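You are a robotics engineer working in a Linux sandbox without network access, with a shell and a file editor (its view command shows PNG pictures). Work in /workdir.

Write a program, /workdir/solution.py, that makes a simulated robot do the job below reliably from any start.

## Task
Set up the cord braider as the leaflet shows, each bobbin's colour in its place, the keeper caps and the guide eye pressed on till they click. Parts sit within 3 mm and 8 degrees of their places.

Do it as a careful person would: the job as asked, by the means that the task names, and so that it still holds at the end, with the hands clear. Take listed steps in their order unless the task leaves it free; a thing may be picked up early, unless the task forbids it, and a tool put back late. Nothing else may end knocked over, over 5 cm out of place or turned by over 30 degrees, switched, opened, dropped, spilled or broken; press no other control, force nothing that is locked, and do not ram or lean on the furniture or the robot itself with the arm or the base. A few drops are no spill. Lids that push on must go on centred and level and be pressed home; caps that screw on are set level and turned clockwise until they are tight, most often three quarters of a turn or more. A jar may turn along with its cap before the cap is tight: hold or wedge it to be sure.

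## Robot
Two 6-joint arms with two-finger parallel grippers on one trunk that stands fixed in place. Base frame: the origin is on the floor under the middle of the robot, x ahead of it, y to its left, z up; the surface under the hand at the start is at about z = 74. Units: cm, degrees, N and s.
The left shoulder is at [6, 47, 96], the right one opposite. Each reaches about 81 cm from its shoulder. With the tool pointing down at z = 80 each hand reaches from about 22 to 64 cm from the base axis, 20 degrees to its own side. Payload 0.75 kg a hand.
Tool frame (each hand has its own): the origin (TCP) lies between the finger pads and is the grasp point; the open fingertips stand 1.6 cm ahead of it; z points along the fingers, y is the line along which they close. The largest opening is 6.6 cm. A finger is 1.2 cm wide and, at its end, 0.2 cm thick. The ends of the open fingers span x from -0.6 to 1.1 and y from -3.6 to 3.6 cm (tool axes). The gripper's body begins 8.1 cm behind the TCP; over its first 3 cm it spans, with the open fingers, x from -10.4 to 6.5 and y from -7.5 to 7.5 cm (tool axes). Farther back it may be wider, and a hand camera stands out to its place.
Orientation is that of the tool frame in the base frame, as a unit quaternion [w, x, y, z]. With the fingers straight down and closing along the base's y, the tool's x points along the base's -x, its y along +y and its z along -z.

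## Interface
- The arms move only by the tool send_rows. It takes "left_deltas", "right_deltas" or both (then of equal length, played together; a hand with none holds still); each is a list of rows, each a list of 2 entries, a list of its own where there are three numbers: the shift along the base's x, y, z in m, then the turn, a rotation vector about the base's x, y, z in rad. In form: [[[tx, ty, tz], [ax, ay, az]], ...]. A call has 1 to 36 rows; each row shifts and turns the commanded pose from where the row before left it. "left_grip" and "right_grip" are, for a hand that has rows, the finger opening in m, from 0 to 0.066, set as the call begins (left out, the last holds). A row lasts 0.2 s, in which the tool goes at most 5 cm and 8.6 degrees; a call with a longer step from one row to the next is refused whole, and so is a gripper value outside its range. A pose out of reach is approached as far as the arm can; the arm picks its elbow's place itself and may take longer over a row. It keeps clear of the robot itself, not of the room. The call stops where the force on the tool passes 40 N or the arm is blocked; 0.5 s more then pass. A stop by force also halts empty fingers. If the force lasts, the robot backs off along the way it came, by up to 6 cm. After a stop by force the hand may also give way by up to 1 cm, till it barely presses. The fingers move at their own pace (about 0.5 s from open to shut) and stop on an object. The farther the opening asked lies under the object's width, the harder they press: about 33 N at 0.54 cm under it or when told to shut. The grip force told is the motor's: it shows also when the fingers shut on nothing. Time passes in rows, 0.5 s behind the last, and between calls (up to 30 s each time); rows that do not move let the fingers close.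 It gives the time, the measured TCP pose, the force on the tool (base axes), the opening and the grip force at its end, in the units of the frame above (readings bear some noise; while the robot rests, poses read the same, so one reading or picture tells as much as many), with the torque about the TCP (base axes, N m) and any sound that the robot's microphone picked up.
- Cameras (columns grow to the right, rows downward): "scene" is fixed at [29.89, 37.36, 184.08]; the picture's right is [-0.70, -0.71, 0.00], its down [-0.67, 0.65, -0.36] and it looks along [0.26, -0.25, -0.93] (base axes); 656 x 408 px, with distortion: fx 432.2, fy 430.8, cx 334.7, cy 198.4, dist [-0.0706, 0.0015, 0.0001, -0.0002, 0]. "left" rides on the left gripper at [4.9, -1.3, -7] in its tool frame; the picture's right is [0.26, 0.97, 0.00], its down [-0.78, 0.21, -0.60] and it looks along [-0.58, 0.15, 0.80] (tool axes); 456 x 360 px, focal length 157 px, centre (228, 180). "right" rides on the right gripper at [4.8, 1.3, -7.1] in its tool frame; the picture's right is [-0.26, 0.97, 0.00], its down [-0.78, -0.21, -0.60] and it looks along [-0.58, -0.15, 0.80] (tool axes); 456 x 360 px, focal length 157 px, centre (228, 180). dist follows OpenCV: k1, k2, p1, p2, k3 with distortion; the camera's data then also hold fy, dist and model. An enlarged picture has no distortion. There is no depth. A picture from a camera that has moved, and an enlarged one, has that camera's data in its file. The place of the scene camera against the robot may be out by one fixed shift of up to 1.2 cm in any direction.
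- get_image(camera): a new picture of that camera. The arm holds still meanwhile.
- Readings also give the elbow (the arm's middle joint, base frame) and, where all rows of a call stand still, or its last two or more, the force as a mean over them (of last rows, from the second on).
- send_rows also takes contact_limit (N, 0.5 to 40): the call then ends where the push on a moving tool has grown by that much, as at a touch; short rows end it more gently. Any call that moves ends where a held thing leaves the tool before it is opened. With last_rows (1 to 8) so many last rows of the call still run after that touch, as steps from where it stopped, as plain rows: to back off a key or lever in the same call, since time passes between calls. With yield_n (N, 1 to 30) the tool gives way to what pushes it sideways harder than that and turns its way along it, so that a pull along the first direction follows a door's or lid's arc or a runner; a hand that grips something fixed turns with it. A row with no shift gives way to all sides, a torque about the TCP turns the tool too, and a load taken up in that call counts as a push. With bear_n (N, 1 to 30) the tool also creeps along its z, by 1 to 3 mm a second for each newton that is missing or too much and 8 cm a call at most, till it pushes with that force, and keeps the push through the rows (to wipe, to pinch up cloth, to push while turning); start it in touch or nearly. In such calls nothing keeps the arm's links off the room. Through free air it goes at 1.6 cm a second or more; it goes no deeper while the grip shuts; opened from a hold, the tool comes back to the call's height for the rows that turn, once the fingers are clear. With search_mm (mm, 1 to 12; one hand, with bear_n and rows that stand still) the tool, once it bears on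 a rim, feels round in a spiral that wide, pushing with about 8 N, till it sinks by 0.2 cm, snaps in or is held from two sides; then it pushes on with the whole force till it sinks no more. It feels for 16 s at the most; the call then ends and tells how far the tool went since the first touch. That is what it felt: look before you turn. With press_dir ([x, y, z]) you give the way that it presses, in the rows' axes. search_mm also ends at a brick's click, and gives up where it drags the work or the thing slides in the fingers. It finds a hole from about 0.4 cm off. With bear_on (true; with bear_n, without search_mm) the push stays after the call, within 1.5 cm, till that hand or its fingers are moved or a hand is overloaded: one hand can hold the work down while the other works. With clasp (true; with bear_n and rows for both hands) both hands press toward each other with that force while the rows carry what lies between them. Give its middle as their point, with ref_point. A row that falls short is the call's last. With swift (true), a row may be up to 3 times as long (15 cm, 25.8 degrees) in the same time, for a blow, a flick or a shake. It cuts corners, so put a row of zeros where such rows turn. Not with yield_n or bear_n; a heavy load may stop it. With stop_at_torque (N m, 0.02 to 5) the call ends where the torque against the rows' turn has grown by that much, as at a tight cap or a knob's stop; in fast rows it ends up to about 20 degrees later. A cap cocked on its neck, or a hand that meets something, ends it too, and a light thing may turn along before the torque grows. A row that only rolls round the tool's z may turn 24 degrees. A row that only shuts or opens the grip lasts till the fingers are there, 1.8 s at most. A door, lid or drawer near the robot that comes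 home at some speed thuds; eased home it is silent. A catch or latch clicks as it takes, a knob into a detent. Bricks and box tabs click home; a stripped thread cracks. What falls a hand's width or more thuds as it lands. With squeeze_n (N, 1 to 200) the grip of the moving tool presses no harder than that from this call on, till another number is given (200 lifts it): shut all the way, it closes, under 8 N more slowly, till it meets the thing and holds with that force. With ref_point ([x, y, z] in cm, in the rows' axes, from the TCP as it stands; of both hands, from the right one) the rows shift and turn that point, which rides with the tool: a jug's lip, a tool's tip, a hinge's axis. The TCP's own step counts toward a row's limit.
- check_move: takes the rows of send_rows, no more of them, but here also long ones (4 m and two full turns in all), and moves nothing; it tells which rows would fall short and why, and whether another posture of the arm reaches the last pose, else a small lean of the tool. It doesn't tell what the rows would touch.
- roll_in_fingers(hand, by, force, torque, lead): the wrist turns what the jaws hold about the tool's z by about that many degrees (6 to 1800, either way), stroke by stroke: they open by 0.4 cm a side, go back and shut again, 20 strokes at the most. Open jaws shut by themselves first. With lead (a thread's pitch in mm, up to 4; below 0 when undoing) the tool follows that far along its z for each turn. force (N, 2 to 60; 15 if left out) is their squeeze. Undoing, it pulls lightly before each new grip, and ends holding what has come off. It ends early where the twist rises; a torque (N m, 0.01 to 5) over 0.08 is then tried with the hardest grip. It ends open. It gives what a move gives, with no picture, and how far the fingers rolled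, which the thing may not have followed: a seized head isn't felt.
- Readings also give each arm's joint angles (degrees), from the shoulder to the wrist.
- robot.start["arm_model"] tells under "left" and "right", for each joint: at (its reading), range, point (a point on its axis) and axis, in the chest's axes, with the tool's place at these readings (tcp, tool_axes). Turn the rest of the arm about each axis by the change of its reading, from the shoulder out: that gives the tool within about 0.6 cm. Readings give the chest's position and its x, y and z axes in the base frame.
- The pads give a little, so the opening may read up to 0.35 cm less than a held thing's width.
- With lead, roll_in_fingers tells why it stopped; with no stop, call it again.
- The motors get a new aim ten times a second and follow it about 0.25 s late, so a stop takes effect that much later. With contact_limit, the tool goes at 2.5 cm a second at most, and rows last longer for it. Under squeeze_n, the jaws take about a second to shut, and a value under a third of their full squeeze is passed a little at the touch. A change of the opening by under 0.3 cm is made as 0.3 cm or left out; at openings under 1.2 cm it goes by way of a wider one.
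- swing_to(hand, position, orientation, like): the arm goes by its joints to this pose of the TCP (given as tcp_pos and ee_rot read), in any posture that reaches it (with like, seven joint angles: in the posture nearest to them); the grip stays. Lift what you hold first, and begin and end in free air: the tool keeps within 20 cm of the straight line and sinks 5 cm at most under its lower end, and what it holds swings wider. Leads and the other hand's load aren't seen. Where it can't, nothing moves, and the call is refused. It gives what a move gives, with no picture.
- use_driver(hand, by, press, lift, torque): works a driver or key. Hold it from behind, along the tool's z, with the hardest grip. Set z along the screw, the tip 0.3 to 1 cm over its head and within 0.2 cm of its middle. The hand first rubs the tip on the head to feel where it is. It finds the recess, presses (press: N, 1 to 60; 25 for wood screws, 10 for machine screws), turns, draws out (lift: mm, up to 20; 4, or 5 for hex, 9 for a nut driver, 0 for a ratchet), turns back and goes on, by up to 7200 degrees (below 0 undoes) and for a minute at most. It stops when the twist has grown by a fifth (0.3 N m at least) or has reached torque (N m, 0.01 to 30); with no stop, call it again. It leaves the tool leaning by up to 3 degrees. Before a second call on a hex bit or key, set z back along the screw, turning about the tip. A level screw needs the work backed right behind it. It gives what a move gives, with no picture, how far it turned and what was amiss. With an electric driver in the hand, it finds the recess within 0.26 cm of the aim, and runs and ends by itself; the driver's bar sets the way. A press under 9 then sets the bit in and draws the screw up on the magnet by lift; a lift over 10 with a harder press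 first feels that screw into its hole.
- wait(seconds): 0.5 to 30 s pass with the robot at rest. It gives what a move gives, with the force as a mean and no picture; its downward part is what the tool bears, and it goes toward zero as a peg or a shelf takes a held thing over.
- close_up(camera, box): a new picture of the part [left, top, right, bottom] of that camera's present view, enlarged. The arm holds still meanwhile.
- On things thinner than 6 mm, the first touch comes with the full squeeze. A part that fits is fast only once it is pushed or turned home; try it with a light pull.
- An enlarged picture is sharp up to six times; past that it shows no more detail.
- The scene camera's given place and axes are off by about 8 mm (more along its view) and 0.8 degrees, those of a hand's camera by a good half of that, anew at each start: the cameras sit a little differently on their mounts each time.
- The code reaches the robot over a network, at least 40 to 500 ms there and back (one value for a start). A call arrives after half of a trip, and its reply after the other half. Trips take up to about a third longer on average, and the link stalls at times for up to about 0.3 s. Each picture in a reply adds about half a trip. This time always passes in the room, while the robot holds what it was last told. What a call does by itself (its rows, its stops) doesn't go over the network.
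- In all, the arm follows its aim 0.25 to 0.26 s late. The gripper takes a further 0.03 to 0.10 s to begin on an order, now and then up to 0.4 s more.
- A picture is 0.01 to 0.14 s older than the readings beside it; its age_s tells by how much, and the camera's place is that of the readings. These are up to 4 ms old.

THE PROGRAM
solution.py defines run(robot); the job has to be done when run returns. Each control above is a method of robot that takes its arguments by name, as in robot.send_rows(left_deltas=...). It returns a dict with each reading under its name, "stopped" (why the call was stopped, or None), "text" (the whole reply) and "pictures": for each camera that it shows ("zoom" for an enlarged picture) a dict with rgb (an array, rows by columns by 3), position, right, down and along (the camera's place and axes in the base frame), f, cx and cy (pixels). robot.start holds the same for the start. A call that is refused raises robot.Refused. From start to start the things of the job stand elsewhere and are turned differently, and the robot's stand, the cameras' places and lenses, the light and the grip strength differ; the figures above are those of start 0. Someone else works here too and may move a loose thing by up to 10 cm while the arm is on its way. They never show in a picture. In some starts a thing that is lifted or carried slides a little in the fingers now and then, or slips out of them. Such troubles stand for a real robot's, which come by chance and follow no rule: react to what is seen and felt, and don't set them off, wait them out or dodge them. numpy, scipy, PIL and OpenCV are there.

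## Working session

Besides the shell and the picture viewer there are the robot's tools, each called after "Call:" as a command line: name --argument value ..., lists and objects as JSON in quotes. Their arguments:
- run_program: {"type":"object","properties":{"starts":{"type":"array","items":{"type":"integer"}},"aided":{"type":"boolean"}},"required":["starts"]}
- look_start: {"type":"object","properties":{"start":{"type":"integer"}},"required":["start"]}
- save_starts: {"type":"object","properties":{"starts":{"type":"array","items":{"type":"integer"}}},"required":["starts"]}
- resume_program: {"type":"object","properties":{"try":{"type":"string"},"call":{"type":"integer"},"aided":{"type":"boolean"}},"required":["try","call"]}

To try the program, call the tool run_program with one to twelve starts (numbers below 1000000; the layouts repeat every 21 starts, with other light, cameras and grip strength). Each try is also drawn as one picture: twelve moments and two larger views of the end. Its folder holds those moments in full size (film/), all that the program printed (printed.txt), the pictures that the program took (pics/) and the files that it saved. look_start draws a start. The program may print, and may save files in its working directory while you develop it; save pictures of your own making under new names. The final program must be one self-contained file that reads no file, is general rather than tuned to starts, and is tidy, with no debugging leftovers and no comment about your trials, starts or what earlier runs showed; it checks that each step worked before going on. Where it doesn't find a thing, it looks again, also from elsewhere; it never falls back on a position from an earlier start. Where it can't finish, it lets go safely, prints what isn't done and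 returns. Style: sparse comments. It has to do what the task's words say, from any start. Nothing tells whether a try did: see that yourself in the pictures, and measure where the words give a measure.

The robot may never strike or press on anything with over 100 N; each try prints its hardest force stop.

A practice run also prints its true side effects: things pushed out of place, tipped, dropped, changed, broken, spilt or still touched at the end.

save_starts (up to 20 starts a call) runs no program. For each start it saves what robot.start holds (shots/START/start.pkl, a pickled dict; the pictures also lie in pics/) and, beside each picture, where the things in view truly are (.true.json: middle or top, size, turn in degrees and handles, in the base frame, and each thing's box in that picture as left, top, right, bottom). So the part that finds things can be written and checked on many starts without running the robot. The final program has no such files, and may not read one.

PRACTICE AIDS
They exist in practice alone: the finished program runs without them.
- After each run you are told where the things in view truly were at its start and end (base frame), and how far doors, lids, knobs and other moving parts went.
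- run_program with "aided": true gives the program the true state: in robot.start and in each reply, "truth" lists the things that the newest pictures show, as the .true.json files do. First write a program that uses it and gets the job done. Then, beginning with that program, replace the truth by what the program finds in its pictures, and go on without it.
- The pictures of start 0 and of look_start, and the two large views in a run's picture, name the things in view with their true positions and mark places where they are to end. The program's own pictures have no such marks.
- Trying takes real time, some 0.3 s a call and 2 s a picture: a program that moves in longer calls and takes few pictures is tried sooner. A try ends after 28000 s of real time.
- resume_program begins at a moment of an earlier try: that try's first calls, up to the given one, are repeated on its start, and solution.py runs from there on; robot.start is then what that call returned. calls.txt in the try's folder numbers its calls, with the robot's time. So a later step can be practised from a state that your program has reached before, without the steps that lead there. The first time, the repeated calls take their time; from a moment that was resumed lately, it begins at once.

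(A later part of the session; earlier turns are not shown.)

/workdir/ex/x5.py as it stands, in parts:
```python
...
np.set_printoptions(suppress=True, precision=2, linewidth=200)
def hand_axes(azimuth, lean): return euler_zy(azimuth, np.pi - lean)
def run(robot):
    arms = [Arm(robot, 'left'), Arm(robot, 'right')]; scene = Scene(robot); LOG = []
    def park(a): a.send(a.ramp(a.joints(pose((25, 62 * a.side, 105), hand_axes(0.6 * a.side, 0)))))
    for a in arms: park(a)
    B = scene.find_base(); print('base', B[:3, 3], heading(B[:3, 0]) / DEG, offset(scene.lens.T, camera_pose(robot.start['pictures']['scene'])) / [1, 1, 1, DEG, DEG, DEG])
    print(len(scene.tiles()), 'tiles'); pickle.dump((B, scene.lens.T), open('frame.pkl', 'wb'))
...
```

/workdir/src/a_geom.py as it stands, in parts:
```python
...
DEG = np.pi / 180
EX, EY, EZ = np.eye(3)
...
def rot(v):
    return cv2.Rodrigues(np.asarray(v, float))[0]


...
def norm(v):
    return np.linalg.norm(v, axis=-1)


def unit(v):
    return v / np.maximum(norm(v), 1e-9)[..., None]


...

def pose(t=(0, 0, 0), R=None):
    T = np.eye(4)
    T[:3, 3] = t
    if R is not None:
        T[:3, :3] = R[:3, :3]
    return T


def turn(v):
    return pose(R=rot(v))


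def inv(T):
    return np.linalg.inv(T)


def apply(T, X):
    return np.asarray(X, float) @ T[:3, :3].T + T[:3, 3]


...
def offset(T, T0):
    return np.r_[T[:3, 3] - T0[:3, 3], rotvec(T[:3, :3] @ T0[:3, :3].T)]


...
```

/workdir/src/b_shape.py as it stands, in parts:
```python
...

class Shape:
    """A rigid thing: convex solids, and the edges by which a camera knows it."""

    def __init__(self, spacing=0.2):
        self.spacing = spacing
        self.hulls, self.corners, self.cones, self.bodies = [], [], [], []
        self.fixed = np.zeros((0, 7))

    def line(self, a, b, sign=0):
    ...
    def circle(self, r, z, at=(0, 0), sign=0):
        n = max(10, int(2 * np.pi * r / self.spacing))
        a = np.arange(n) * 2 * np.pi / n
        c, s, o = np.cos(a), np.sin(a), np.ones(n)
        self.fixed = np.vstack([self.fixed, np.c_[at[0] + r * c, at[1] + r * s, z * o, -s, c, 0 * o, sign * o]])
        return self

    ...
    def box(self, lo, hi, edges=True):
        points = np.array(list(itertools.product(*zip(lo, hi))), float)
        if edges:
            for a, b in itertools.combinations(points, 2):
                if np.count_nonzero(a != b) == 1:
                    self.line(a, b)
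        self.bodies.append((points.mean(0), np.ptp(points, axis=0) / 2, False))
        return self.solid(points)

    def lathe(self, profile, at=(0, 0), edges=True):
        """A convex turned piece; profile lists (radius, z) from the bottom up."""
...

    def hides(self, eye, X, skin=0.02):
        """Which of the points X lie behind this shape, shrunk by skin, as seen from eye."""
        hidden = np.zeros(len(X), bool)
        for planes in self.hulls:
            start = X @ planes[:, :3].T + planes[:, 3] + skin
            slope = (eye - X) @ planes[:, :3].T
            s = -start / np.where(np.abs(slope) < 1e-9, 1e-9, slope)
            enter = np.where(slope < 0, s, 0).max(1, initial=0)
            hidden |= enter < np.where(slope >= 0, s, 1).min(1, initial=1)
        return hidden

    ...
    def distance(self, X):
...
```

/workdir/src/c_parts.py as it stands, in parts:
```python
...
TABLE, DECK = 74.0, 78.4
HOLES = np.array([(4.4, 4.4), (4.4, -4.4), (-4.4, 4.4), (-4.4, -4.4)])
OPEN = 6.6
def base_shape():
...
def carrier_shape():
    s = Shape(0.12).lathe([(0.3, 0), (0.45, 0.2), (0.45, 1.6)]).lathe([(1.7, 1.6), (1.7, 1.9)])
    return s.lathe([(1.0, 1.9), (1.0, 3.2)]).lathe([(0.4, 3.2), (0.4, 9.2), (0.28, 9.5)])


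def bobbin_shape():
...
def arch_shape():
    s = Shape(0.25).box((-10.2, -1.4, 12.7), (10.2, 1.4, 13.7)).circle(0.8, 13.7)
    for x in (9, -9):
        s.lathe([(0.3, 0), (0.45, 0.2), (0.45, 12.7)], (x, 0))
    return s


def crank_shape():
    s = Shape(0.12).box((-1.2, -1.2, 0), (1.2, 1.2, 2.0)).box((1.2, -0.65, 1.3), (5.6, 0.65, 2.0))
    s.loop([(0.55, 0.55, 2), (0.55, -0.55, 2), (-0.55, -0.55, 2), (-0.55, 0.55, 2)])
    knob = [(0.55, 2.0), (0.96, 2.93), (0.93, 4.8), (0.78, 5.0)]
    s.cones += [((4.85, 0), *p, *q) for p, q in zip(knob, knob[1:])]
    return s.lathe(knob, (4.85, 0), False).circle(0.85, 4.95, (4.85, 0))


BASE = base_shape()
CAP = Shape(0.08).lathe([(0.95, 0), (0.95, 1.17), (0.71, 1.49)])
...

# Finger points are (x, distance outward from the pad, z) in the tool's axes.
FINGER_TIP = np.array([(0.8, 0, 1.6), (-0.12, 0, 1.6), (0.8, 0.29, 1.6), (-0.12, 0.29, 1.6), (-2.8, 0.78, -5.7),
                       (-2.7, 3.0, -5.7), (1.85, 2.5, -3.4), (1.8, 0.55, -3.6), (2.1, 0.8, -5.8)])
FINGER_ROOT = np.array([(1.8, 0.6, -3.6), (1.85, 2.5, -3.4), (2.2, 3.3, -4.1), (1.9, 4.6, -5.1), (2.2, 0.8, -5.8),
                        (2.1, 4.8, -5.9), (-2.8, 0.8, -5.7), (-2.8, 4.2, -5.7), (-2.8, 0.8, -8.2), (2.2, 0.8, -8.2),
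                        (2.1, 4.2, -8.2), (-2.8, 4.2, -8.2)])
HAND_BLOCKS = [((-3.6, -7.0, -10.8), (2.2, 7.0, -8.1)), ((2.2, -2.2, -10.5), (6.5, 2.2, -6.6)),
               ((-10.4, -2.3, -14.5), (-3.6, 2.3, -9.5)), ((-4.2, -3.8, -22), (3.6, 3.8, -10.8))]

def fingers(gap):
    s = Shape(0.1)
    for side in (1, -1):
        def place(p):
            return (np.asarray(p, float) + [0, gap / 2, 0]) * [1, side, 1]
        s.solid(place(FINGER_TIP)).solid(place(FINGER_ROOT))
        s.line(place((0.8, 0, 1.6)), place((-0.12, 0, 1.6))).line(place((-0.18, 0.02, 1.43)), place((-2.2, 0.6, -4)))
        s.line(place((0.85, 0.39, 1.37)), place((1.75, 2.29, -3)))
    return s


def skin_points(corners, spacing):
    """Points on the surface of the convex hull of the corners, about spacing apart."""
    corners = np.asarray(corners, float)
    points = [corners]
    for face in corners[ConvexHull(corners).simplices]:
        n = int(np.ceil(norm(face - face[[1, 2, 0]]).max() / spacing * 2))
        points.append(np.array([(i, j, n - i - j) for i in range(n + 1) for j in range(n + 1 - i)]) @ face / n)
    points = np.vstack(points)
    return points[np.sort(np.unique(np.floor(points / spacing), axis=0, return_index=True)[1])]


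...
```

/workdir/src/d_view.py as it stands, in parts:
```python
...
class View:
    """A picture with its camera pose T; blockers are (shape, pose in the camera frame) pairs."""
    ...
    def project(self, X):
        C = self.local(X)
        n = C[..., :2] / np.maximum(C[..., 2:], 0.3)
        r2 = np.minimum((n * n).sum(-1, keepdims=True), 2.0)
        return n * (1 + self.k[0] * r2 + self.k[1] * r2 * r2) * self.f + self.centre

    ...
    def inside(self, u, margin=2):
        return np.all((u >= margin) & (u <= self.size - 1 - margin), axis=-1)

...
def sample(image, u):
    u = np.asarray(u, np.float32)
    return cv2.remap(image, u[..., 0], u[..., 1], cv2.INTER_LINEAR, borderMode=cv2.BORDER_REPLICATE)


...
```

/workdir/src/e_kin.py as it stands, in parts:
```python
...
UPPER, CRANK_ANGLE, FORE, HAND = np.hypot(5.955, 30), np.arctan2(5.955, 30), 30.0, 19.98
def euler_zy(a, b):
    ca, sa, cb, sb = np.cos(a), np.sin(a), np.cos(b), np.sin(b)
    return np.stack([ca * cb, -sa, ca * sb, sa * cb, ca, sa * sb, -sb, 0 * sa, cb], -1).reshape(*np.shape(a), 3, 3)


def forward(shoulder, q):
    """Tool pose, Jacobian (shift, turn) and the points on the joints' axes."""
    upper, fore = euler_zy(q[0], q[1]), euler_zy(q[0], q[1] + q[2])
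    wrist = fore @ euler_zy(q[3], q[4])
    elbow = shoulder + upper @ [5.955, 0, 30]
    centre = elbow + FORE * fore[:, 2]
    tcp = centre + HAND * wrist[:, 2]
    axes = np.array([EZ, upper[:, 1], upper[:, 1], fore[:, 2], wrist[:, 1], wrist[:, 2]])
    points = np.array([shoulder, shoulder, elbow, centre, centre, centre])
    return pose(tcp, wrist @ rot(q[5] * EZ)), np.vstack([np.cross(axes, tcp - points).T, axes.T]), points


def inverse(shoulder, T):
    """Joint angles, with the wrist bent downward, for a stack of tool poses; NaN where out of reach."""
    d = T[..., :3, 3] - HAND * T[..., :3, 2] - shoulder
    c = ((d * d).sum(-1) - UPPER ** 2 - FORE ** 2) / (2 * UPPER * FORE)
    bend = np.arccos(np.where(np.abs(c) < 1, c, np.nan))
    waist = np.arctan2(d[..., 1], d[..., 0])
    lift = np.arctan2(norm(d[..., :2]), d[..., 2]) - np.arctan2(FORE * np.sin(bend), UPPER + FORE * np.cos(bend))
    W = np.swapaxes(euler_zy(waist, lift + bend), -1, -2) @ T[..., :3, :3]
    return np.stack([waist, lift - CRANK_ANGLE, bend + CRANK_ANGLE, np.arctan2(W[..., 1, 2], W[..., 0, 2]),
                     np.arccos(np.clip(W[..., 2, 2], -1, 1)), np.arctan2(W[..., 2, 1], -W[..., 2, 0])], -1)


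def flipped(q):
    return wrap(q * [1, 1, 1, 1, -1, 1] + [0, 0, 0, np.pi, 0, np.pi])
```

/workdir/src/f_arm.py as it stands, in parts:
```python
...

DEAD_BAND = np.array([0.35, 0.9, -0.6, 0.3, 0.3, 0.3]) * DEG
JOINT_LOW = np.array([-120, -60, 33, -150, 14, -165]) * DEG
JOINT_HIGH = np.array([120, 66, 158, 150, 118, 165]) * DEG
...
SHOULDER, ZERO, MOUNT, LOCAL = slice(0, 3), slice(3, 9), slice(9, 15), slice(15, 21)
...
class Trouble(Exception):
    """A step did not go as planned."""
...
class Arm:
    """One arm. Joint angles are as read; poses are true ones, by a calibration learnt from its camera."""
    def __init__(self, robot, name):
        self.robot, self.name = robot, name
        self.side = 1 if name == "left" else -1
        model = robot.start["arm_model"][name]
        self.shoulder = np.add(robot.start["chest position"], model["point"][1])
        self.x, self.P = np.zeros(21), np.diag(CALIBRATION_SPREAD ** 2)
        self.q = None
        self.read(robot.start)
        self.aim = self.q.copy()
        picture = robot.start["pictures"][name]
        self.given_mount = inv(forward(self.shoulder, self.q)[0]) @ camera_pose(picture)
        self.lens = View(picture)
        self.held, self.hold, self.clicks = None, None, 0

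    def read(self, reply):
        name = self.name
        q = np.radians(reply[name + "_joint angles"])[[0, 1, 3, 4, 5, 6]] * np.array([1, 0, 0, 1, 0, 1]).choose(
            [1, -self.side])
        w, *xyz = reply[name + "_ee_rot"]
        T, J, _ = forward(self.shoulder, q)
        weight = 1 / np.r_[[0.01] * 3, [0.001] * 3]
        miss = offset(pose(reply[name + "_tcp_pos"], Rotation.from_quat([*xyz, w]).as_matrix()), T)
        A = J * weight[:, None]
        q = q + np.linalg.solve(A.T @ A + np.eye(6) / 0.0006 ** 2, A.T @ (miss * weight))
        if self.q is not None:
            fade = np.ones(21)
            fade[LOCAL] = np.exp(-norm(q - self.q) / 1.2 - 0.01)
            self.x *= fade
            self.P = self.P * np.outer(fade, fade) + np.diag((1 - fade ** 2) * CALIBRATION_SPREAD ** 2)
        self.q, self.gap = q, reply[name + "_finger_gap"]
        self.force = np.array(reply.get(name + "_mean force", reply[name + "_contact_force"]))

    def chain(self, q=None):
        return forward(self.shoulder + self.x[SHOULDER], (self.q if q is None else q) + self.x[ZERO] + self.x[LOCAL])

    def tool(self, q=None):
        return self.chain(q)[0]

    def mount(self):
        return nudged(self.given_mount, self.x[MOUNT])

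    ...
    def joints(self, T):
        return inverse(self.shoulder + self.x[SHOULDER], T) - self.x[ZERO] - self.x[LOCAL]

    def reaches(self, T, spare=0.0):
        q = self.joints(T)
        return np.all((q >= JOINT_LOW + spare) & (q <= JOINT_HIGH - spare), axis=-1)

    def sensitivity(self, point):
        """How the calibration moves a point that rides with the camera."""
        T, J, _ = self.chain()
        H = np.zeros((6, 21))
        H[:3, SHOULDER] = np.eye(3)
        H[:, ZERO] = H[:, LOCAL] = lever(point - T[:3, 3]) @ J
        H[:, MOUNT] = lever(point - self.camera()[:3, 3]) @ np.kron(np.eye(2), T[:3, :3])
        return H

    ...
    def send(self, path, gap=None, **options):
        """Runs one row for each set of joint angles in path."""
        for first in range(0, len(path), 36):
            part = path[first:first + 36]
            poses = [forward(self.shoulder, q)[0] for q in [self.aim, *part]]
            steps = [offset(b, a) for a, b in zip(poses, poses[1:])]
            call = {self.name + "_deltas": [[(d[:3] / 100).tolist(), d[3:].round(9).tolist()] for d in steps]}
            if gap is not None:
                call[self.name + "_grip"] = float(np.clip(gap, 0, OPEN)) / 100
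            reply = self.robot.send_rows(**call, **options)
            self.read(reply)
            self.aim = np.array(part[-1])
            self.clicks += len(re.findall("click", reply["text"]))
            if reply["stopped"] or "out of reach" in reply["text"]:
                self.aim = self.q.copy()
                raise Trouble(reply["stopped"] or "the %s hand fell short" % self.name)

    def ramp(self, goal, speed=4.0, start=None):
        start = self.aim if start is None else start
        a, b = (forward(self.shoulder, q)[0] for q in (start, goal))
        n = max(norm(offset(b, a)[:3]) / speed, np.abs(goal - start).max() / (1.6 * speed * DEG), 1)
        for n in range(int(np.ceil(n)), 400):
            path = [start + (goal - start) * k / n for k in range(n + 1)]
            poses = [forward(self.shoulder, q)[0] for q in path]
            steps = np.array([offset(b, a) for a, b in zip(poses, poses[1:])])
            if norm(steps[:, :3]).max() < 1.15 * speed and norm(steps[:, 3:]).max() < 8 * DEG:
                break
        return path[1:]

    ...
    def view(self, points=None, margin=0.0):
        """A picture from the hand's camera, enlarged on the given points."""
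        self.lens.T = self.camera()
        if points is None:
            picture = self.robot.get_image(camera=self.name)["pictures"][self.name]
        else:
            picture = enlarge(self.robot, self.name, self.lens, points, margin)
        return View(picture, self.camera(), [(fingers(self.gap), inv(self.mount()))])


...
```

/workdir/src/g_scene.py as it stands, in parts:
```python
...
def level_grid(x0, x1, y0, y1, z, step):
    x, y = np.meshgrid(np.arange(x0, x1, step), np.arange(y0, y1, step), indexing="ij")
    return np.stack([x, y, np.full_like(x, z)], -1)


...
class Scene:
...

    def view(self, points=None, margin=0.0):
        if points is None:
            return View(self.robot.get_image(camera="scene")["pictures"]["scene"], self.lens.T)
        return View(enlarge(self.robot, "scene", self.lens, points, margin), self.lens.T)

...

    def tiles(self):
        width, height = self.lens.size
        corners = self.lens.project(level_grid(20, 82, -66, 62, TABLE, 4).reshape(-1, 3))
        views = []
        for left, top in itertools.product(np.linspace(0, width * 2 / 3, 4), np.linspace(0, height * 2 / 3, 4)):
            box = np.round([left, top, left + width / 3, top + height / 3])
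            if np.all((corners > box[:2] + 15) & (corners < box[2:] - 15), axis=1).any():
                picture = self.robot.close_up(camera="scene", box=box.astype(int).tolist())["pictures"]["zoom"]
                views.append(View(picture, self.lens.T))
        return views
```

View /workdir/pics/a.png

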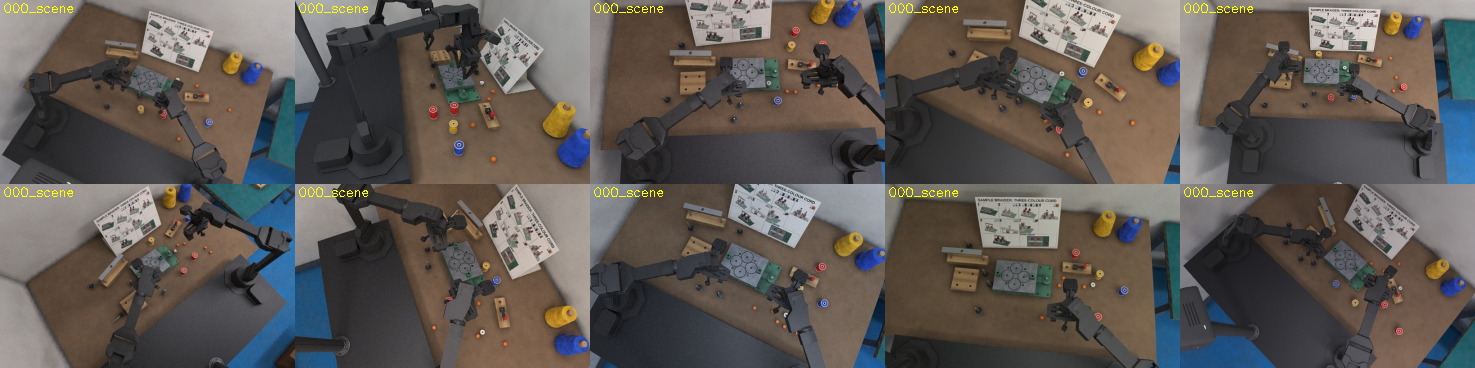

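```bash
cd /workdir; python - <<'E'
import re
s=open('src/a_geom.py').read()
s=s.replace('''def pose(t=(0, 0, 0), R=None):
    T = np.eye(4)
    T[:3, 3] = t
    if R is not None:
        T[:3, :3] = R[:3, :3]
    return T
''','''def pose(t=(0, 0, 0), R=np.eye(3)):
    T = np.zeros(np.broadcast_shapes(np.shape(t)[:-1], R.shape[:-2]) + (4, 4))
    T[..., :3, :3], T[..., :3, 3], T[..., 3, 3] = R[..., :3, :3], t, 1
    return T


def raised(T, height):
    return pose((0, 0, height)) @ T
''')
s=s.replace('''    return np.asarray(X, float) @ T[:3, :3].T + T[:3, 3]
''','''    if T.ndim > 2:
        return X @ np.swapaxes(T[:, :3, :3], 1, 2) + T[:, None, :3, 3]
    return np.asarray(X, float) @ T[:3, :3].T + T[:3, 3]
''')
open('src/a_geom.py','w').write(s)

s=open('src/e_kin.py').read()
a=s.index('def forward'); b=s.index('def inverse')
s=s[:a]+'''def elbow(shoulder, q):
    return shoulder + euler_zy(q[..., 0], q[..., 1]) @ [5.955, 0, 30]


def forward(shoulder, q):
    a, b, c, d, e, f = np.moveaxis(q, -1, 0)
    fore = euler_zy(a, b + c)
    R = fore @ euler_zy(d, e) @ euler_zy(f, 0 * f)
    return pose(elbow(shoulder, q) + FORE * fore[..., 2] + HAND * R[..., 2], R)


def jacobian(q):
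    T = forward(np.zeros(3), q + np.vstack([np.zeros(6), 1e-5 * np.eye(6)]))
    return np.array([offset(moved, T[0]) for moved in T[1:]]).T / 1e-5


'''+s[b:]
s=s[:s.index('def flipped')]+'''def hand_axes(azimuth, lean):
    """Tool axes with the jaws level and the fingers leaning from straight down toward the azimuth."""
    return euler_zy(*np.broadcast_arrays(azimuth, np.pi - lean))


'''
open('src/e_kin.py','w').write(s)

s=open('src/f_arm.py').read()
s=s.replace("inv(forward(self.shoulder, self.q)[0])","inv(forward(self.shoulder, self.q))")
s=s.replace("T, J, _ = forward(self.shoulder, q)","T, J = forward(self.shoulder, q), jacobian(q)")
s=s.replace('''    def chain(self, q=None):
        return forward(self.shoulder + self.x[SHOULDER], (self.q if q is None else q) + self.x[ZERO] + self.x[LOCAL])

    def tool(self, q=None):
        return self.chain(q)[0]
''','''    def chain(self, q=None):
        return self.shoulder + self.x[SHOULDER], (self.q if q is None else q) + self.x[ZERO] + self.x[LOCAL]

    def tool(self, q=None):
        return forward(*self.chain(q))
''')
s=s.replace("T, J, _ = self.chain()","T, J = self.tool(), jacobian(self.chain()[1])")
s=s.replace("[forward(self.shoulder, q)[0] for q in [self.aim, *part]]","forward(self.shoulder, np.array([self.aim, *part]))")
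s=s.replace("(forward(self.shoulder, q)[0] for q in (start, goal))","(forward(self.shoulder, q) for q in (start, goal))")
s=s.replace("[forward(self.shoulder, q)[0] for q in path]","forward(self.shoulder, np.array(path))")
s=s.replace("DEAD_BAND = np.array([0.35, 0.9, -0.6, 0.3, 0.3, 0.3]) * DEG","DEAD_BAND = np.array([0.32, 0.85, -0.5, 0.18, 0.15, 0.35]) * DEG")
s=s.replace("[(fingers(self.gap), inv(self.mount()))])","self.blockers())")
s=s.replace('''    def view(self, points=None''','''    def blockers(self):
        held = [(self.held.shape, inv(self.mount()) @ self.hold)] if self.held else []
        return [(fingers(self.gap), inv(self.mount()))] + held

    def view(self, points=None''')
open('src/f_arm.py','w').write(s)

s=open('src/c_parts.py').read()
a=s.index('HAND_BLOCKS'); b=s.index('def fingers')
s=s[:a]+'''HAND_BLOCKS = [((-2.8, -7.3, -11.6), (1.6, 7.3, -8.1)), ((-10.4, -2.3, -14.5), (-2.8, 2.3, -9.6)),
               ((-3.6, -3.6, -23), (3.2, 3.6, -11.6))]
HAND_CAMERA = [(x, y, z) for x, z in ((1.6, -8.1), (4.3, -7.5), (5.6, -6.6), (6.6, -7.9), (5.3, -9), (1.6, -9.5))
               for y in (-2.2, 2.2)]


'''+s[b:]
a=s.index('def skin_points')
s=s[:a]+'''def hand_shape():
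    s = Shape().box((-2.8, -7.5, -8.1), (2.2, 7.5, -3), False).box((-2, -5.5, -3), (1.8, 5.5, 1.6), False)
    for lo, hi in HAND_BLOCKS + [(np.min(HAND_CAMERA, 0), np.max(HAND_CAMERA, 0))]:
        s.box(lo, hi, False)
    return s


HAND_SHAPE, FOREARM = hand_shape(), Shape().lathe([(4.5, -3), (4.5, 33)], edges=False)
FINGER_POINTS = np.vstack([FINGER_TIP[:4], skin_points(FINGER_TIP, 0.9), skin_points(FINGER_ROOT, 1.5)])
BODY_POINTS = np.vstack([skin_points(HAND_CAMERA, 1.0)] + [skin_points(box_corners(*b), spacing)
                                                           for b, spacing in zip(HAND_BLOCKS, (1.6, 1.6, 3.0))])


def hand_points(gap):
    one = FINGER_POINTS + [0, gap / 2, 0]
    return np.vstack([one, one * [1, -1, 1], BODY_POINTS])


'''
open('src/c_parts.py','w').write(s)

s=open('src/b_shape.py').read()
s=s.replace('''class Shape:''','''def box_corners(lo, hi):
    return np.array(list(itertools.product(*zip(lo, hi))), float)


def skin_points(corners, spacing):
    """Points on the surface of the convex hull of the corners, about spacing apart."""
    corners = np.asarray(corners, float)
    points = [corners]
    for face in corners[ConvexHull(corners).simplices]:
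        n = int(np.ceil(norm(face - face[[1, 2, 0]]).max() / spacing * 2))
        points.append(np.array([(i, j, n - i - j) for i in range(n + 1) for j in range(n + 1 - i)]) @ face / n)
    points = np.vstack(points)
    return points[np.sort(np.unique(np.floor(points / spacing), axis=0, return_index=True)[1])]


class Shape:''')
s=s.replace("points = np.array(list(itertools.product(*zip(lo, hi))), float)\n        if edges","points = box_corners(lo, hi)\n        if edges")
s=s.replace('''    def hides(''','''    def bounds(self):
        points = np.vstack(self.corners)
        return box_corners(points.min(0), points.max(0))

    def hides(''')
open('src/b_shape.py','w').write(s)

s=open('src/g_scene.py').read()
s=s[:s.index('    def tiles')]+'''    def survey(self):
        """One large picture, pieced together from enlarged ones."""
        width, height = self.lens.size
        spots = self.lens.project(level_grid(18, 80, -66, 62, TABLE, 3).reshape(-1, 3))
        size = (3.3 * self.lens.size).astype(int)
        whole = dict(f=3 * self.lens.f[0], cx=size[0] / 2, cy=size[1] / 2)
        n = (np.stack(np.meshgrid(*map(np.arange, size)), -1) + 0.5 - size / 2) / whole["f"]
        rays = apply(self.lens.T, 100 * np.dstack([n, np.ones(size[::-1])]))
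        views = [self.view()]
        for left, top in itertools.product(np.arange(3) * width / 3, np.arange(3) * height / 3):
            box = np.clip(np.round([left - 7, top - 6, left + width / 3 + 7, top + height / 3 + 6]), 0, [width, height] * 2)
            if np.all((spots > box[:2]) & (spots < box[2:]), axis=1).any():
                picture = self.robot.close_up(camera="scene", box=box.astype(int).tolist())["pictures"]["zoom"]
                views.append(View(picture, self.lens.T))
        rgb = np.zeros((*size[::-1], 3), np.float32)
        for view in views:
            u = view.project(rays)
            np.copyto(rgb, sample(view.rgb, u), where=view.inside(u, 1)[..., None])
        return View(dict(whole, rgb=rgb), self.lens.T)


'''
open('src/g_scene.py','w').write(s)
E
cat > src/h_plan.py <<'E'
# ---------------------------------------------------------------- grasps and room

PAD = np.array([0.3, 0, 1.0])
ALL_ROUND, ACROSS = range(0, 360, 10), (0, 180)


class Kind:
    """A kind of part. Each grip is (point, width, azimuths in degrees, cost); sunk is how deep it goes in its place."""

    def __init__(self, name, shape, opening, sunk, grips, turned=True):
        self.name, self.shape, self.opening, self.sunk, self.turned = name, shape, opening, sunk, turned
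        self.points = np.vstack([skin_points(c, 1.0) for c in shape.corners])
        rows = [(*point, width, cost, a * DEG, lean * DEG, 100 * i + j)
                for i, (point, width, azimuths, cost) in enumerate(grips)
                for a in azimuths for j, lean in enumerate(range(-100, 101, 4))]
        *point, self.width, self.cost, azimuth, lean, family = np.array(rows).T
        self.grasps = pose(np.transpose(point), hand_axes(azimuth, lean)) @ pose(-PAD)
        # Grasps of one family differ only by a turn of the part that does not show.
        self.family = np.unique(family, return_inverse=True)[1] if turned else np.arange(len(rows))


CARRIER = Kind("carrier", carrier_shape(), 5.4, 1.6, [((0, 0, 2.8), 2.0, ALL_ROUND, 0), ((0, 0, 6.5), 0.8, ALL_ROUND, 3)])
BOBBIN = Kind("bobbin", bobbin_shape(), OPEN, 6.3, [((0, 0, 3.3), 3.55, ALL_ROUND, 0)])
CAP = Kind("cap", cap_shape(), 4.6, 1.1, [((0, 0, 1.0), 1.9, ALL_ROUND, 0)])
EYE = Kind("eye", eye_shape(), 5.0, 0.8, [((0, 0, 1.6), 2.36, ALL_ROUND, 0)])
ARCH = Kind("arch", arch_shape(), 6.0, 3.0, [((x, 0, 13.1), 2.8, ACROSS, 0.2 * x * x) for x in (0, -2, 2, -4, 4)], False)
CRANK = Kind("crank", crank_shape(), 5.2, 2.0, [((0, 0, 1.2), 2.4, ACROSS, 0), ((4.85, 0, 3.9), 1.9, ALL_ROUND, 3)], False)


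class Thing:
    """Something on the table: a part of some kind, or a mere obstacle."""

    def __init__(self, shape, T, kind=None, colour=None, sunk=0.0):
        self.shape, self.T, self.kind, self.colour, self.sunk = shape, T, kind, colour, sunk

    def box(self):
        return apply(self.T, self.shape.bounds())


def part(kind, T, colour=None, sunk=0.0):
    return Thing(kind.shape, T, kind, colour, sunk)


def clearance(X, slack, things, limit=3.0):
    """How near each set of points X[i], each point with its own slack, comes to the table or to a thing."""
    best = np.minimum((X[..., 2] + slack).min(1) - TABLE, limit)
    boxes = [t.box() for t in things]
    i, j = np.nonzero(X[..., 2] + slack < max(b[:, 2].max() for b in boxes) + limit)
    X, slack = X[i, j], slack[j]
    columns = X.T.copy()
    for thing, box in zip(things, boxes):
        lo, hi = box.min(0) - limit, box.max(0) + limit
        near = np.flatnonzero((columns[1] > lo[1]) & (columns[1] < hi[1]) & (columns[2] < hi[2] - slack))
        near = near[(columns[0, near] > lo[0]) & (columns[0, near] < hi[0])]
        np.minimum.at(best, i[near], thing.shape.distance(apply(inv(thing.T), X[near])) + slack[near])
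    return best


def room(arm, q, gap, things, loaded=False):
    """The clearance of the hand and forearm at each set of joint angles; the fingertips need less of it."""
    T, points = arm.tool(q), hand_points(gap)
    slack = np.interp(points[:, 2], [-7, 0], [0, 0.9])
    if loaded:
        points = np.vstack([points, apply(arm.hold, arm.held.kind.points)])
        slack = np.r_[slack, np.full(len(arm.held.kind.points), 0.3)]
    wrist, bend = T[:, :3, 3] - HAND * T[:, :3, 2], elbow(*arm.chain(q))
    forearm = np.linspace(wrist, bend, 8, axis=1)
    return clearance(np.concatenate([apply(T, points), forearm], 1), np.r_[slack, [-3.0] * 8], things)


def posture_cost(q):
    over = np.maximum(np.stack([42 - q[:, 2] / DEG, 28 - q[:, 4] / DEG, np.abs(q[:, 3]) / DEG - 35,
                                np.abs(q[:, 5]) / DEG - 45], 1), 0)
    return np.square(over / [12, 12, 60, 100]).sum(1)


def grasp_costs(arm, thing, things):
    """For each family of grasps, the least cost of taking or leaving the thing as it lies, and the grasp that has it."""
    kind = thing.kind
    T = thing.T @ kind.grasps
    high = raised(T, thing.sunk + 2.5)
    k = np.flatnonzero(arm.reaches(T) & arm.reaches(high) & (np.abs(T[:, 2, 1]) < 0.3))
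    k = k[apply(T[k], BODY_POINTS[::7])[..., 2].min(1) > TABLE]
    cost = np.full(len(T), np.inf)
    if len(k):
        q = arm.joints(T[k])
        clear = np.minimum(room(arm, q, kind.opening, things + [thing]), room(arm, arm.joints(high[k]), kind.opening, things))
        lean = np.arccos(np.clip(-T[k, 2, 2], -1, 1)) / DEG
        cost[k] = (kind.cost[k] + posture_cost(q) + (lean / (22 if thing.sunk else 30)) ** 2 + (T[k, 2, 1] / 0.1) ** 2
                   + 12 * np.maximum(1.2 - clear, 0) ** 2 + 0.3 * (3 - clear) + np.where(clear < 0, np.inf, 0))
    order = np.lexsort((cost, kind.family))
    best = order[np.unique(kind.family[order], return_index=True)[1]]
    return cost[best], best


def lifted(arm, q, height):
    """Joint angles that hold the tool higher up, and nearer to the shoulder where that is needed."""
    T = raised(arm.tool(q), height)
    d = T[:3, 3] - HAND * T[:3, 2] - arm.chain()[0]
    T[:2, 3] -= unit(d[:2]) * max(0, norm(d[:2]) - np.sqrt(max(58.5 ** 2 - d[2] ** 2, 0)))
    return q if height == 0 else np.clip(arm.joints(T), JOINT_LOW, JOINT_HIGH)


def free_way(arm, goal, things):
    """Corner points, in joint angles, of a way up, across and down to the goal."""
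    ends = np.array([arm.aim, goal])
    tips = arm.tool(ends)[:, :3, 3]
    at_ends = room(arm, ends, arm.gap, things, arm.held is not None)

    def lack(a, b):
        q = np.linspace(a, b, int(np.abs(b - a) @ [45, 45, 35, 15, 15, 8]) + 2)
        away = norm(arm.tool(q)[:, None, :3, 3] - tips)
        need = np.minimum((at_ends - 0.25 + 0.12 * away).min(1), 2.6)
        return max((need - room(arm, q, arm.gap, things, arm.held is not None)).max(), 0)

    heights = (0, 4, 8, 13, 19, 26)
    ups, downs = ([lifted(arm, q, h) for h in heights] for q in ends)
    up_lack, down_lack = [lack(ends[0], q) for q in ups], [lack(q, ends[1]) for q in downs]
    best = (np.inf, None)
    for i, j in sorted(itertools.product(range(len(heights)), repeat=2), key=sum):
        worst = max(up_lack[i], down_lack[j])
        if worst < best[0] - 0.2:
            worst = max(worst, lack(ups[i], downs[j]))
            if worst < best[0] - 0.2:
                best = (worst, [ups[i]] * (i > 0) + [downs[j]] * (j > 0) + [goal])
    if best[0] > 1.0:
        raise Trouble("no free way for the %s hand" % arm.name)
    return best[1]


def plan_route(arms, thing, goal, things, stopovers):
    """The cheapest series of moves (arm, grasp to take, resting place, grasp to leave) that brings thing to goal."""
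    def costs(place):
        return [grasp_costs(arm, place, things) for arm in arms]

    def move(a, b):
        total = np.array([here[0] + there[0] for here, there in zip(tables[a], tables[b])])
        i, family = np.unravel_index(total.argmin(), total.shape)
        return total.min() + 5, [(arms[i], tables[a][i][1][family], places[b], tables[b][i][1][family])]

    places, tables = [thing, goal], [costs(thing), costs(goal)]
    routes = [move(0, 1)]
    if routes[0][0] > 12 + sum(min(c.min() for c, _ in table) for table in tables):
        places += stopovers()
        tables += [costs(place) for place in places[2:]]
        for count in (1, 2):
            for via in itertools.permutations(range(2, len(places)), count):
                moves = [move(a, b) for a, b in zip((0, *via), (*via, 1))]
                routes.append((sum(m[0] for m in moves), sum((m[1] for m in moves), [])))
    return min(routes, key=lambda r: r[0])


E
python - <<'E'
s=open('/workdir/src/c_parts.py').read()
a=s.index('BASE = base_shape()'); b=s.index('# Finger points')
s=s[:a]+'''def cap_shape():
    return Shape(0.08).lathe([(0.95, 0), (0.95, 1.17), (0.71, 1.49)])


def eye_shape():
    s = Shape(0.08).lathe([(0.55, 0), (0.66, 0.2), (0.66, 0.8)]).lathe([(1.18, 0.8), (1.18, 1.68), (1.12, 1.8)])
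    return s.circle(0.485, 1.8)


BASE = base_shape()
ARCH_HOLDER = Shape().box((-11.2, -2.5, -0.6), (11.2, 2.5, 3.4))
CRANK_HOLDER = Shape().box((-6.8, -2.8, -2), (8.7, 2.8, 0))
CARRIER_HOLDER = Shape().box((-6.2, -6.6, 0), (6.2, 6.6, 2.2))

'''+s[b:]
open('/workdir/src/c_parts.py','w').write(s)
E
cat > ex/truth.py <<'E'
KINDS = {'bobbin carrier': CARRIER, 'keeper cap': CAP, 'ceramic guide eye': EYE, 'guide arch': ARCH, 'hand crank': CRANK}
def true_pose(t):
    k = BOBBIN if 'cord' in t['name'] else KINDS.get(t['name'])
    R = rot(t['yaw'] * DEG * EZ) @ rot(t['tilt'] * DEG * EY)
    return k, pose(t['centre'], R) @ pose(-(k.shape.bounds().mean(0) if k else np.array([0, 0, 1.1])))
def from_truth(truth, B):
    out = []
    for t in truth:
        k, T = true_pose(t)
        if k:
            out.append(part(k, T, t['name'].split()[0] if k is BOBBIN else None, 3.4 if k is ARCH else 0))
            if k is ARCH: out.append(Thing(ARCH_HOLDER, T))
            if k is CRANK: out.append(Thing(CRANK_HOLDER, T))
        elif t['name'] == 'carrier holder': out.append(Thing(CARRIER_HOLDER, T))
    out.append(Thing(Shape().box((0, -21, 0), (1, 21, 30)), pose((B[0, 3] + 21, B[1, 3] - 4.5, TABLE), rot(EY * 25 * DEG))))
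    return out
E
cat > ex/t6.py <<'E'
exec(open('/workdir/ex/dev.py').read()); exec(open('/workdir/ex/truth.py').read())
import sys,time
bases=pickle.load(open('ex/bases.pkl','rb')); bases[5]=(49,13,0); bases[15]=(49.5,8.7,0)
class Rb: pass
print(len(hand_points(3)))
for s in map(int,sys.argv[1:]):
    t0=time.time()
    r=Rb(); r.start=pickle.load(open(f'shots/{s}/start.pkl','rb')); arms=[Arm(r,'left'),Arm(r,'right')]
    B=pose((*bases[s][:2],DECK)); things=[Thing(BASE,B)]+from_truth(json.load(open(f'shots/{s}/pics/000_scene.true.json'))['things'],B)
    goals=[part(CARRIER,B@pose((*h,-1.6)),None,1.6) for h in HOLES]+[part(BOBBIN,B@pose((*h,1.6)),c,6.3) for h,c in zip(HOLES,('blue','red','red','gold'))]+[part(CAP,B@pose((*h,6.8)),None,1.1) for h in HOLES]
    goals+=[part(ARCH,B@pose((0,0,.1),rot(-EZ*np.pi/2)),None,3),part(EYE,B@pose((0,0,13)),None,.8),part(CRANK,B@pose((0,-16.4,-.5),rot(EZ*np.pi)),None,2)]
    done=[]; line=''
    for g in goals:
        c=[t for t in things if t.kind is g.kind and t.colour==g.colour and t not in done]
        t=min(c,key=lambda t:norm(t.T[:3,3]-g.T[:3,3])); rest=[x for x in things if x is not t]
        def stop():
            if g.kind is CARRIER: return [x for x in goals[:4] if x is not g and x not in done]
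            if g.kind is CRANK: return [part(CRANK,g.T@turn(EZ*k*np.pi/2),None,2) for k in (1,2,3)]
            if g.kind is ARCH: return []
            P=level_grid(26,42,-20,20,TABLE,2).reshape(-1,3); cl=clearance(P[:,None]+[0,0,2],np.zeros(1)+50,[things[0]],99)*0+np.min([x.shape.distance(apply(inv(x.T),P+[0,0,1])) for x in rest],0)
            sc=np.maximum(*[norm(P[:,:2]-a.shoulder[:2]) for a in arms])-3*np.minimum(cl,7)
            return [part(g.kind,pose(P[i]),g.colour) for i in np.argsort(sc)[:1]]
        cost,route=plan_route(arms,t,g,rest,stop); T=t.T
        line+=f' {g.kind.name[:3]}{cost:.0f}'
        if cost>22:
            line+='['
            for a,k0,p,k1 in route:
                l=lambda T:np.degrees(np.arccos(-T[2,2]))
                line+=f'{a.name[0]}{l(T@g.kind.grasps[k0]):.0f}>{l(p.T@g.kind.grasps[k1]):.0f} '; T=p.T
            line+=f'@{t.T[0,3]:.0f},{t.T[1,3]:.0f}]'
        things=rest+[g]; done.append(g)
    print(s,line,'%.0fs'%(time.time()-t0),flush=True)
E
(python ex/t6.py 0 1 2 3 4 5 6 7 8 9 > /tmp/a.txt 2>&1 & python ex/t6.py 10 11 12 13 14 15 16 17 18 19 > /tmp/b.txt 2>&1; wait); cat /tmp/a.txt /tmp/b.txt
```

```text
681
0  car6 car7 car23[l41>60 @40,26] car6 bob11 bob12 bob11 bob11 cap12 cap13 cap9 cap12 arcinf[l100>100 @66,48] eye12 cra16 12s
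1  car6 car8 car6 car6 bob12 bob9 bob11 bob6 cap14 cap13 cap12 cap9 arc11 eye16 cra10 11s
2  car19 car6 car6 car8 bob10 bob6 bob7 bob5 cap9 cap7 cap7 cap6 arcinf[l100>100 @62,27] eye20 cra10 11s
3  car7 car23[l20>20 r20>20 @64,17] car12 car7 bob7 bob8 bob9 bob6 capinf[l100>100 @62,2] cap11 cap8 cap6 arc9 eye8 cra10 11s
4  car6 car7 car6 car8 bob8 bob9 bob8 bob6 cap13 cap8 cap9 cap6 arc9 eye9 cra10 12s
5  car7 car6 car6 car6 bob23[l40>40 @64,5] bob6 bob12 bob9 cap6 cap13 cap12 cap9 arc6 eye12 cra14 12s
6  car6 car7 car6 car6 bob12 bob10 bob7 bob7 cap6 cap10 cap11 cap7 arc6 eye21 cra10 12s
7  car6 car6 car6 car6 bob11 bobinf[l100>100 @66,3] bob11 bob5 cap14 cap7 cap12 cap9 arc6 eyeinf[l100>100 @62,9] cra10 12s
8  car8 car8 car6 car6 bob6 bob8 bob9 bob6 cap13 cap9 cap9 cap6 arcinf[l100>100 @60,27] eye10 cra10 11s
9  car6 car6 car20 car6 bob6 bob6 bob11 bob21 cap9 cap12 cap12 cap10 arc6 eye14 cra10 11s
681
10  car9 car6 car15 car14 bob7 bob6 bob6 bob6 cap8 cap6 cap6 cap6 arc16 eye15 cra12 11s
11  car14 car17 car8 car6 bob12 bob9 bob9 bob9 cap13 cap9 cap10 cap6 arc13 eye10 cra10 9s
12  car6 car6 car6 car8 bob10 bob5 bob6 bob17 cap7 cap12 cap6 cap12 arc5 eye11 cra13 14s
13  car9 car7 car6 car7 bob12 bob7 bob8 bob6 cap7 cap8 cap9 cap6 arc9 eye9 cra10 10s
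14  car14 car8 car6 car6 bob12 bob12 bob7 bob6 cap11 cap8 cap8 cap6 arc8 eye8 cra10 11s
15  car7 car7 car6 car7 bob11 bob11 bob5 bob8 cap12 cap11 cap12 cap8 arc6 eye13 cra12 11s
16  car14 car14 car6 car7 bob12 bob9 bob7 bob6 cap11 cap7 cap9 cap6 arc10 eye8 cra10 13s
17  car7 car10 car6 car32[l20>20 @70,35] bob12 bob14 bob11 bob8 cap13 cap13 cap6 cap9 arc10 eye13 cra10 10s
18  car7 car7 car6 car10 bob8 bob6 bob6 bob5 cap8 cap6 cap6 cap9 arcinf[l100>100 @62,20] eye7 cra10 11s
19  car10 car14 car6 car32[l20>20 @64,26] bob14 bob9 bob9 bob6 cap18 cap10 cap10 cap7 arc11 eye14 cra12 9s
```

```bash
cd /workdir; python - <<'E'
s=open('src/h_plan.py').read()
a=s.index('class Kind'); b=s.index('class Thing')
s=s[:a]+'''class Kind:
    """A kind of part. Each grip is (point, width, azimuths in degrees, cost); cants tip the jaws out of the level."""

    def __init__(self, name, shape, opening, grips, turned=True, cants=(0,)):
        self.name, self.shape, self.opening, self.turned = name, shape, opening, turned
        self.points = np.vstack([skin_points(c, 1.0) for c in shape.corners])
        rows = [(*point, width, cost + (cant / 6) ** 2, a * DEG, lean * DEG, cant * DEG, 100 * i + j)
                for i, (point, width, azimuths, cost) in enumerate(grips)
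                for a in azimuths for j, lean in enumerate(range(-100, 101, 4)) for cant in cants]
        *point, self.width, self.cost, azimuth, lean, cant, family = np.array(rows).T
        axes = Rotation.from_rotvec(np.outer(cant, EX)).as_matrix() @ hand_axes(azimuth, lean)
        self.grasps = pose(np.transpose(point), axes) @ pose(-PAD)
        # Grasps of one family differ only by a turn of the part that does not show.
        self.family = np.unique(family, return_inverse=True)[1] if turned else np.arange(len(rows))


CARRIER = Kind("carrier", carrier_shape(), 5.4, [((0, 0, 2.8), 2.0, ALL_ROUND, 0), ((0, 0, 6.5), 0.8, ALL_ROUND, 3)])
BOBBIN = Kind("bobbin", bobbin_shape(), OPEN, [((0, 0, 3.3), 3.55, ALL_ROUND, 0)])
CAP = Kind("cap", cap_shape(), 4.6, [((0, 0, 1.0), 1.9, ALL_ROUND, 0)])
EYE = Kind("eye", eye_shape(), 5.0, [((0, 0, 1.6), 2.36, ALL_ROUND, 0)])
ARCH = Kind("arch", arch_shape(), 6.0, [((x, 0, 13.4), 2.8, ACROSS, 0.2 * x * x) for x in (0, -2, 2, -4, 4)], False,
            range(-15, 16, 5))
CRANK = Kind("crank", crank_shape(), 5.2, [((0, 0, 1.2), 2.4, ACROSS, 0), ((4.85, 0, 3.9), 1.9, ALL_ROUND, 3)], False)


'''+s[b:]
s=s.replace('''def plan_route(arms, thing, goal, things, stopovers):
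    """The cheapest series of moves (arm, grasp to take, resting place, grasp to leave) that brings thing to goal."""''','''def plan_route(arms, thing, goal, things, stopovers):
    """The cheapest series of moves (arm, grasp to take, resting place, grasp to leave) that brings thing to goal."""''')
s=s.replace('''    return np.square(over / [12, 12, 60, 100]).sum(1)''','''    return np.square(over / [9, 12, 60, 100]).sum(1)''')
s=s.replace("(T[k, 2, 1] / 0.1) ** 2","(T[k, 2, 1] / 0.15) ** 2")
open('src/h_plan.py','w').write(s)
s=open('src/f_arm.py').read()
s=s.replace("[-120, -60, 33, -150, 14, -165]","[-120, -60, 29, -150, 14, -165]")
open('src/f_arm.py','w').write(s)
s=open('ex/t6.py').read()
s=s.replace("cost,route=plan_route(arms,t,g,rest,stop); T=t.T","""cost,route=min([plan_route(arms,t,x,rest,stop) for x in [g]+[part(ARCH,g.T@turn(EZ*np.pi),None,3)]*(g.kind is ARCH)],key=lambda r:r[0]); T=t.T
        if g.kind not in (ARCH,CRANK): things=rest+[g]; done.append(g); continue""")
s=s.replace("if cost>22","if cost>0").replace("T=p.T\n","T=p.T; line+=f'g{g.kind.grasps[k0][:3,3].round(0)} c{np.degrees(np.arcsin(g.kind.grasps[k0][2,1])):.0f} {(a.joints(t.T@g.kind.grasps[k0])[2:]/DEG).round()}{(a.joints(p.T@g.kind.grasps[k1])[2:]/DEG).round()}'\n")
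open('ex/t6.py','w').write(s)
E
(python ex/t6.py 0 1 2 3 4 5 6 7 8 9 > /tmp/a.txt 2>&1 & python ex/t6.py 10 11 12 13 14 15 16 17 18 19 > /tmp/b.txt 2>&1; wait); cat /tmp/a.txt /tmp/b.txt | sed 's/\. */ /g; s/  */ /g'
```

```text
681
0 arc9[l28>28 g[ 1 0 14 ] c0 [41 28 83 93 ][ 62 -27 70 -106 ]@66,48] cra16[r36>36 g[ 5 -0 5 ] c0 [ 36 35 65 -74 ][ 44 -36 66 79 ]@66,-15] 13s
1 arc10[l24>24 g[-0 -0 14 ] c5 [ 43 -21 72 72 ][ 47 -18 70 61 ]@67,32] cra10[r32>32 g[1 0 2 ] c0 [51 33 77 71 ][ 69 -34 44 -112 ]@58,-25] 12s
2 arc18[l30>30 g[-1 -0 14 ] c-10 [ 49 -30 78 -73 ][ 44 -15 61 -127 ]@62,27] cra10[r32>32 g[1 0 2 ] c0 [79 39 57 75 ][ 101 -47 28 -100 ]@57,-33] 12s
3 arc9[l28>28 g[-1 0 14 ] c0 [ 65 -29 74 -85 ][ 46 -23 70 -124 ]@58,32] cra10[r32>32 g[1 0 2 ] c0 [86 41 53 74 ][ 93 -43 33 -102 ]@55,-33] 13s
4 arc9[l24>24 g[-1 0 14 ] c0 [ 67 -25 72 -91 ][ 46 -19 73 -126 ]@57,28] cra10[r32>32 g[1 0 2 ] c0 [93 45 45 77 ][ 92 -43 34 -101 ]@53,-29] 13s
5 arc6[l8>8 g[ 0 0 14 ] c0 [44 -8 86 86 ][57 -7 80 55 ]@62,37] cra15[r28>28 g[ 5 -0 5 ] c0 [ 42 13 51 -28 ][ 51 -29 76 96 ]@64,-6] 13s
6 arc6[l16>16 g[ 0 0 14 ] c0 [ 58 -15 72 67 ][ 48 -13 78 53 ]@62,38] cra10[r32>32 g[1 0 2 ] c0 [60 36 56 96 ][ 82 -39 40 -103 ]@63,-27] 14s
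7 arc6[l8>8 g[ 0 0 14 ] c0 [66 -8 76 90 ][49 -6 83 53 ]@58,42] cra10[r32>32 g[1 0 2 ] c0 [74 39 55 82 ][ 69 -35 46 -106 ]@55,-20] 15s
8 arc9[l21>21 g[-0 -0 14 ] c5 [ 46 -21 83 102 ][ 46 -12 71 52 ]@60,27] cra10[r32>32 g[1 0 2 ] c0 [92 45 43 82 ][ 89 -41 36 -102 ]@55,-30] 13s
9 arc5[l0>0 g[-0 0 14 ] c0 [ 60 0 79 -87 ][52 -0 87 52 ]@58,36] cra10[r32>32 g[1 0 2 ] c0 [ 68 37 48 100 ][ 65 -35 50 -105 ]@59,-18] 14s
681
10 arc16[l44>44 g[-3 0 14 ] c0 [ 67 -47 51 -100 ][ 43 -38 59 -118 ]@60,13] cra12[r0>0 g[5 0 5 ] c0 [ 39 0 81 -36 ][ 95 -0 57 101 ]@63,-40] 13s
11 arc12[l32>32 g[-3 0 14 ] c0 [ 49 -32 85 -80 ][ 43 -27 70 -120 ]@61,33] cra10[r32>32 g[1 0 2 ] c0 [81 40 54 77 ][ 91 -41 33 -106 ]@55,-26] 10s
12 arc5[l0>0 g[ 0 0 14 ] c0 [47 -0 85 73 ][70 -0 79 59 ]@62,44] cra13[r24>24 g[5 0 5 ] c0 [ 48 24 68 -78 ][ 42 -17 61 44 ]@59,-10] 15s
13 arc9[l28>28 g[-0 0 14 ] c0 [ 52 -28 74 80 ][ 48 -23 69 55 ]@64,33] cra10[r32>32 g[1 0 2 ] c0 [72 38 59 77 ][ 95 -44 33 -99 ]@58,-29] 12s
14 arc7[l20>20 g[-0 0 14 ] c0 [ 68 -19 65 68 ][ 44 -15 76 50 ]@59,30] cra10[r32>32 g[1 0 2 ] c0 [75 37 63 70 ][ 95 -45 34 -98 ]@54,-26] 13s
15 arc6[l12>12 g[ 0 0 14 ] c0 [ 63 -12 75 83 ][ 46 -10 81 53 ]@59,37] cra12[r8>8 g[5 0 5 ] c0 [43 -1 71 10 ][ 51 -6 82 129 ]@63,-22] 12s
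16 arc9[l28>28 g[-1 0 14 ] c0 [ 49 -28 82 -86 ][ 44 -23 70 -125 ]@61,30] cra10[r32>32 g[1 0 2 ] c0 [60 33 74 67 ][ 96 -45 32 -100 ]@59,-34] 14s
17 arc10[l32>32 g[-0 0 14 ] c0 [ 55 -33 78 94 ][ 44 -29 72 64 ]@62,34] cra10[r32>32 g[1 0 2 ] c0 [45 34 68 90 ][ 70 -34 43 -113 ]@63,-24] 11s
18 arcinf[l100>100 g[ 1 -0 13 ] c-15 [nan nan nan nan][nan nan nan nan]@62,20] cra10[r32>32 g[1 0 2 ] c0 [94 45 44 78 ][108 -52 25 -98 ]@56,-42] 13s
19 arc11[l36>36 g[ 1 0 14 ] c0 [52 32 95 62 ][ 44 -32 67 -117 ]@56,34] cra12[r4>4 g[5 0 5 ] c0 [ 38 2 78 -35 ][ 64 -4 73 120 ]@62,-33] 12s
```

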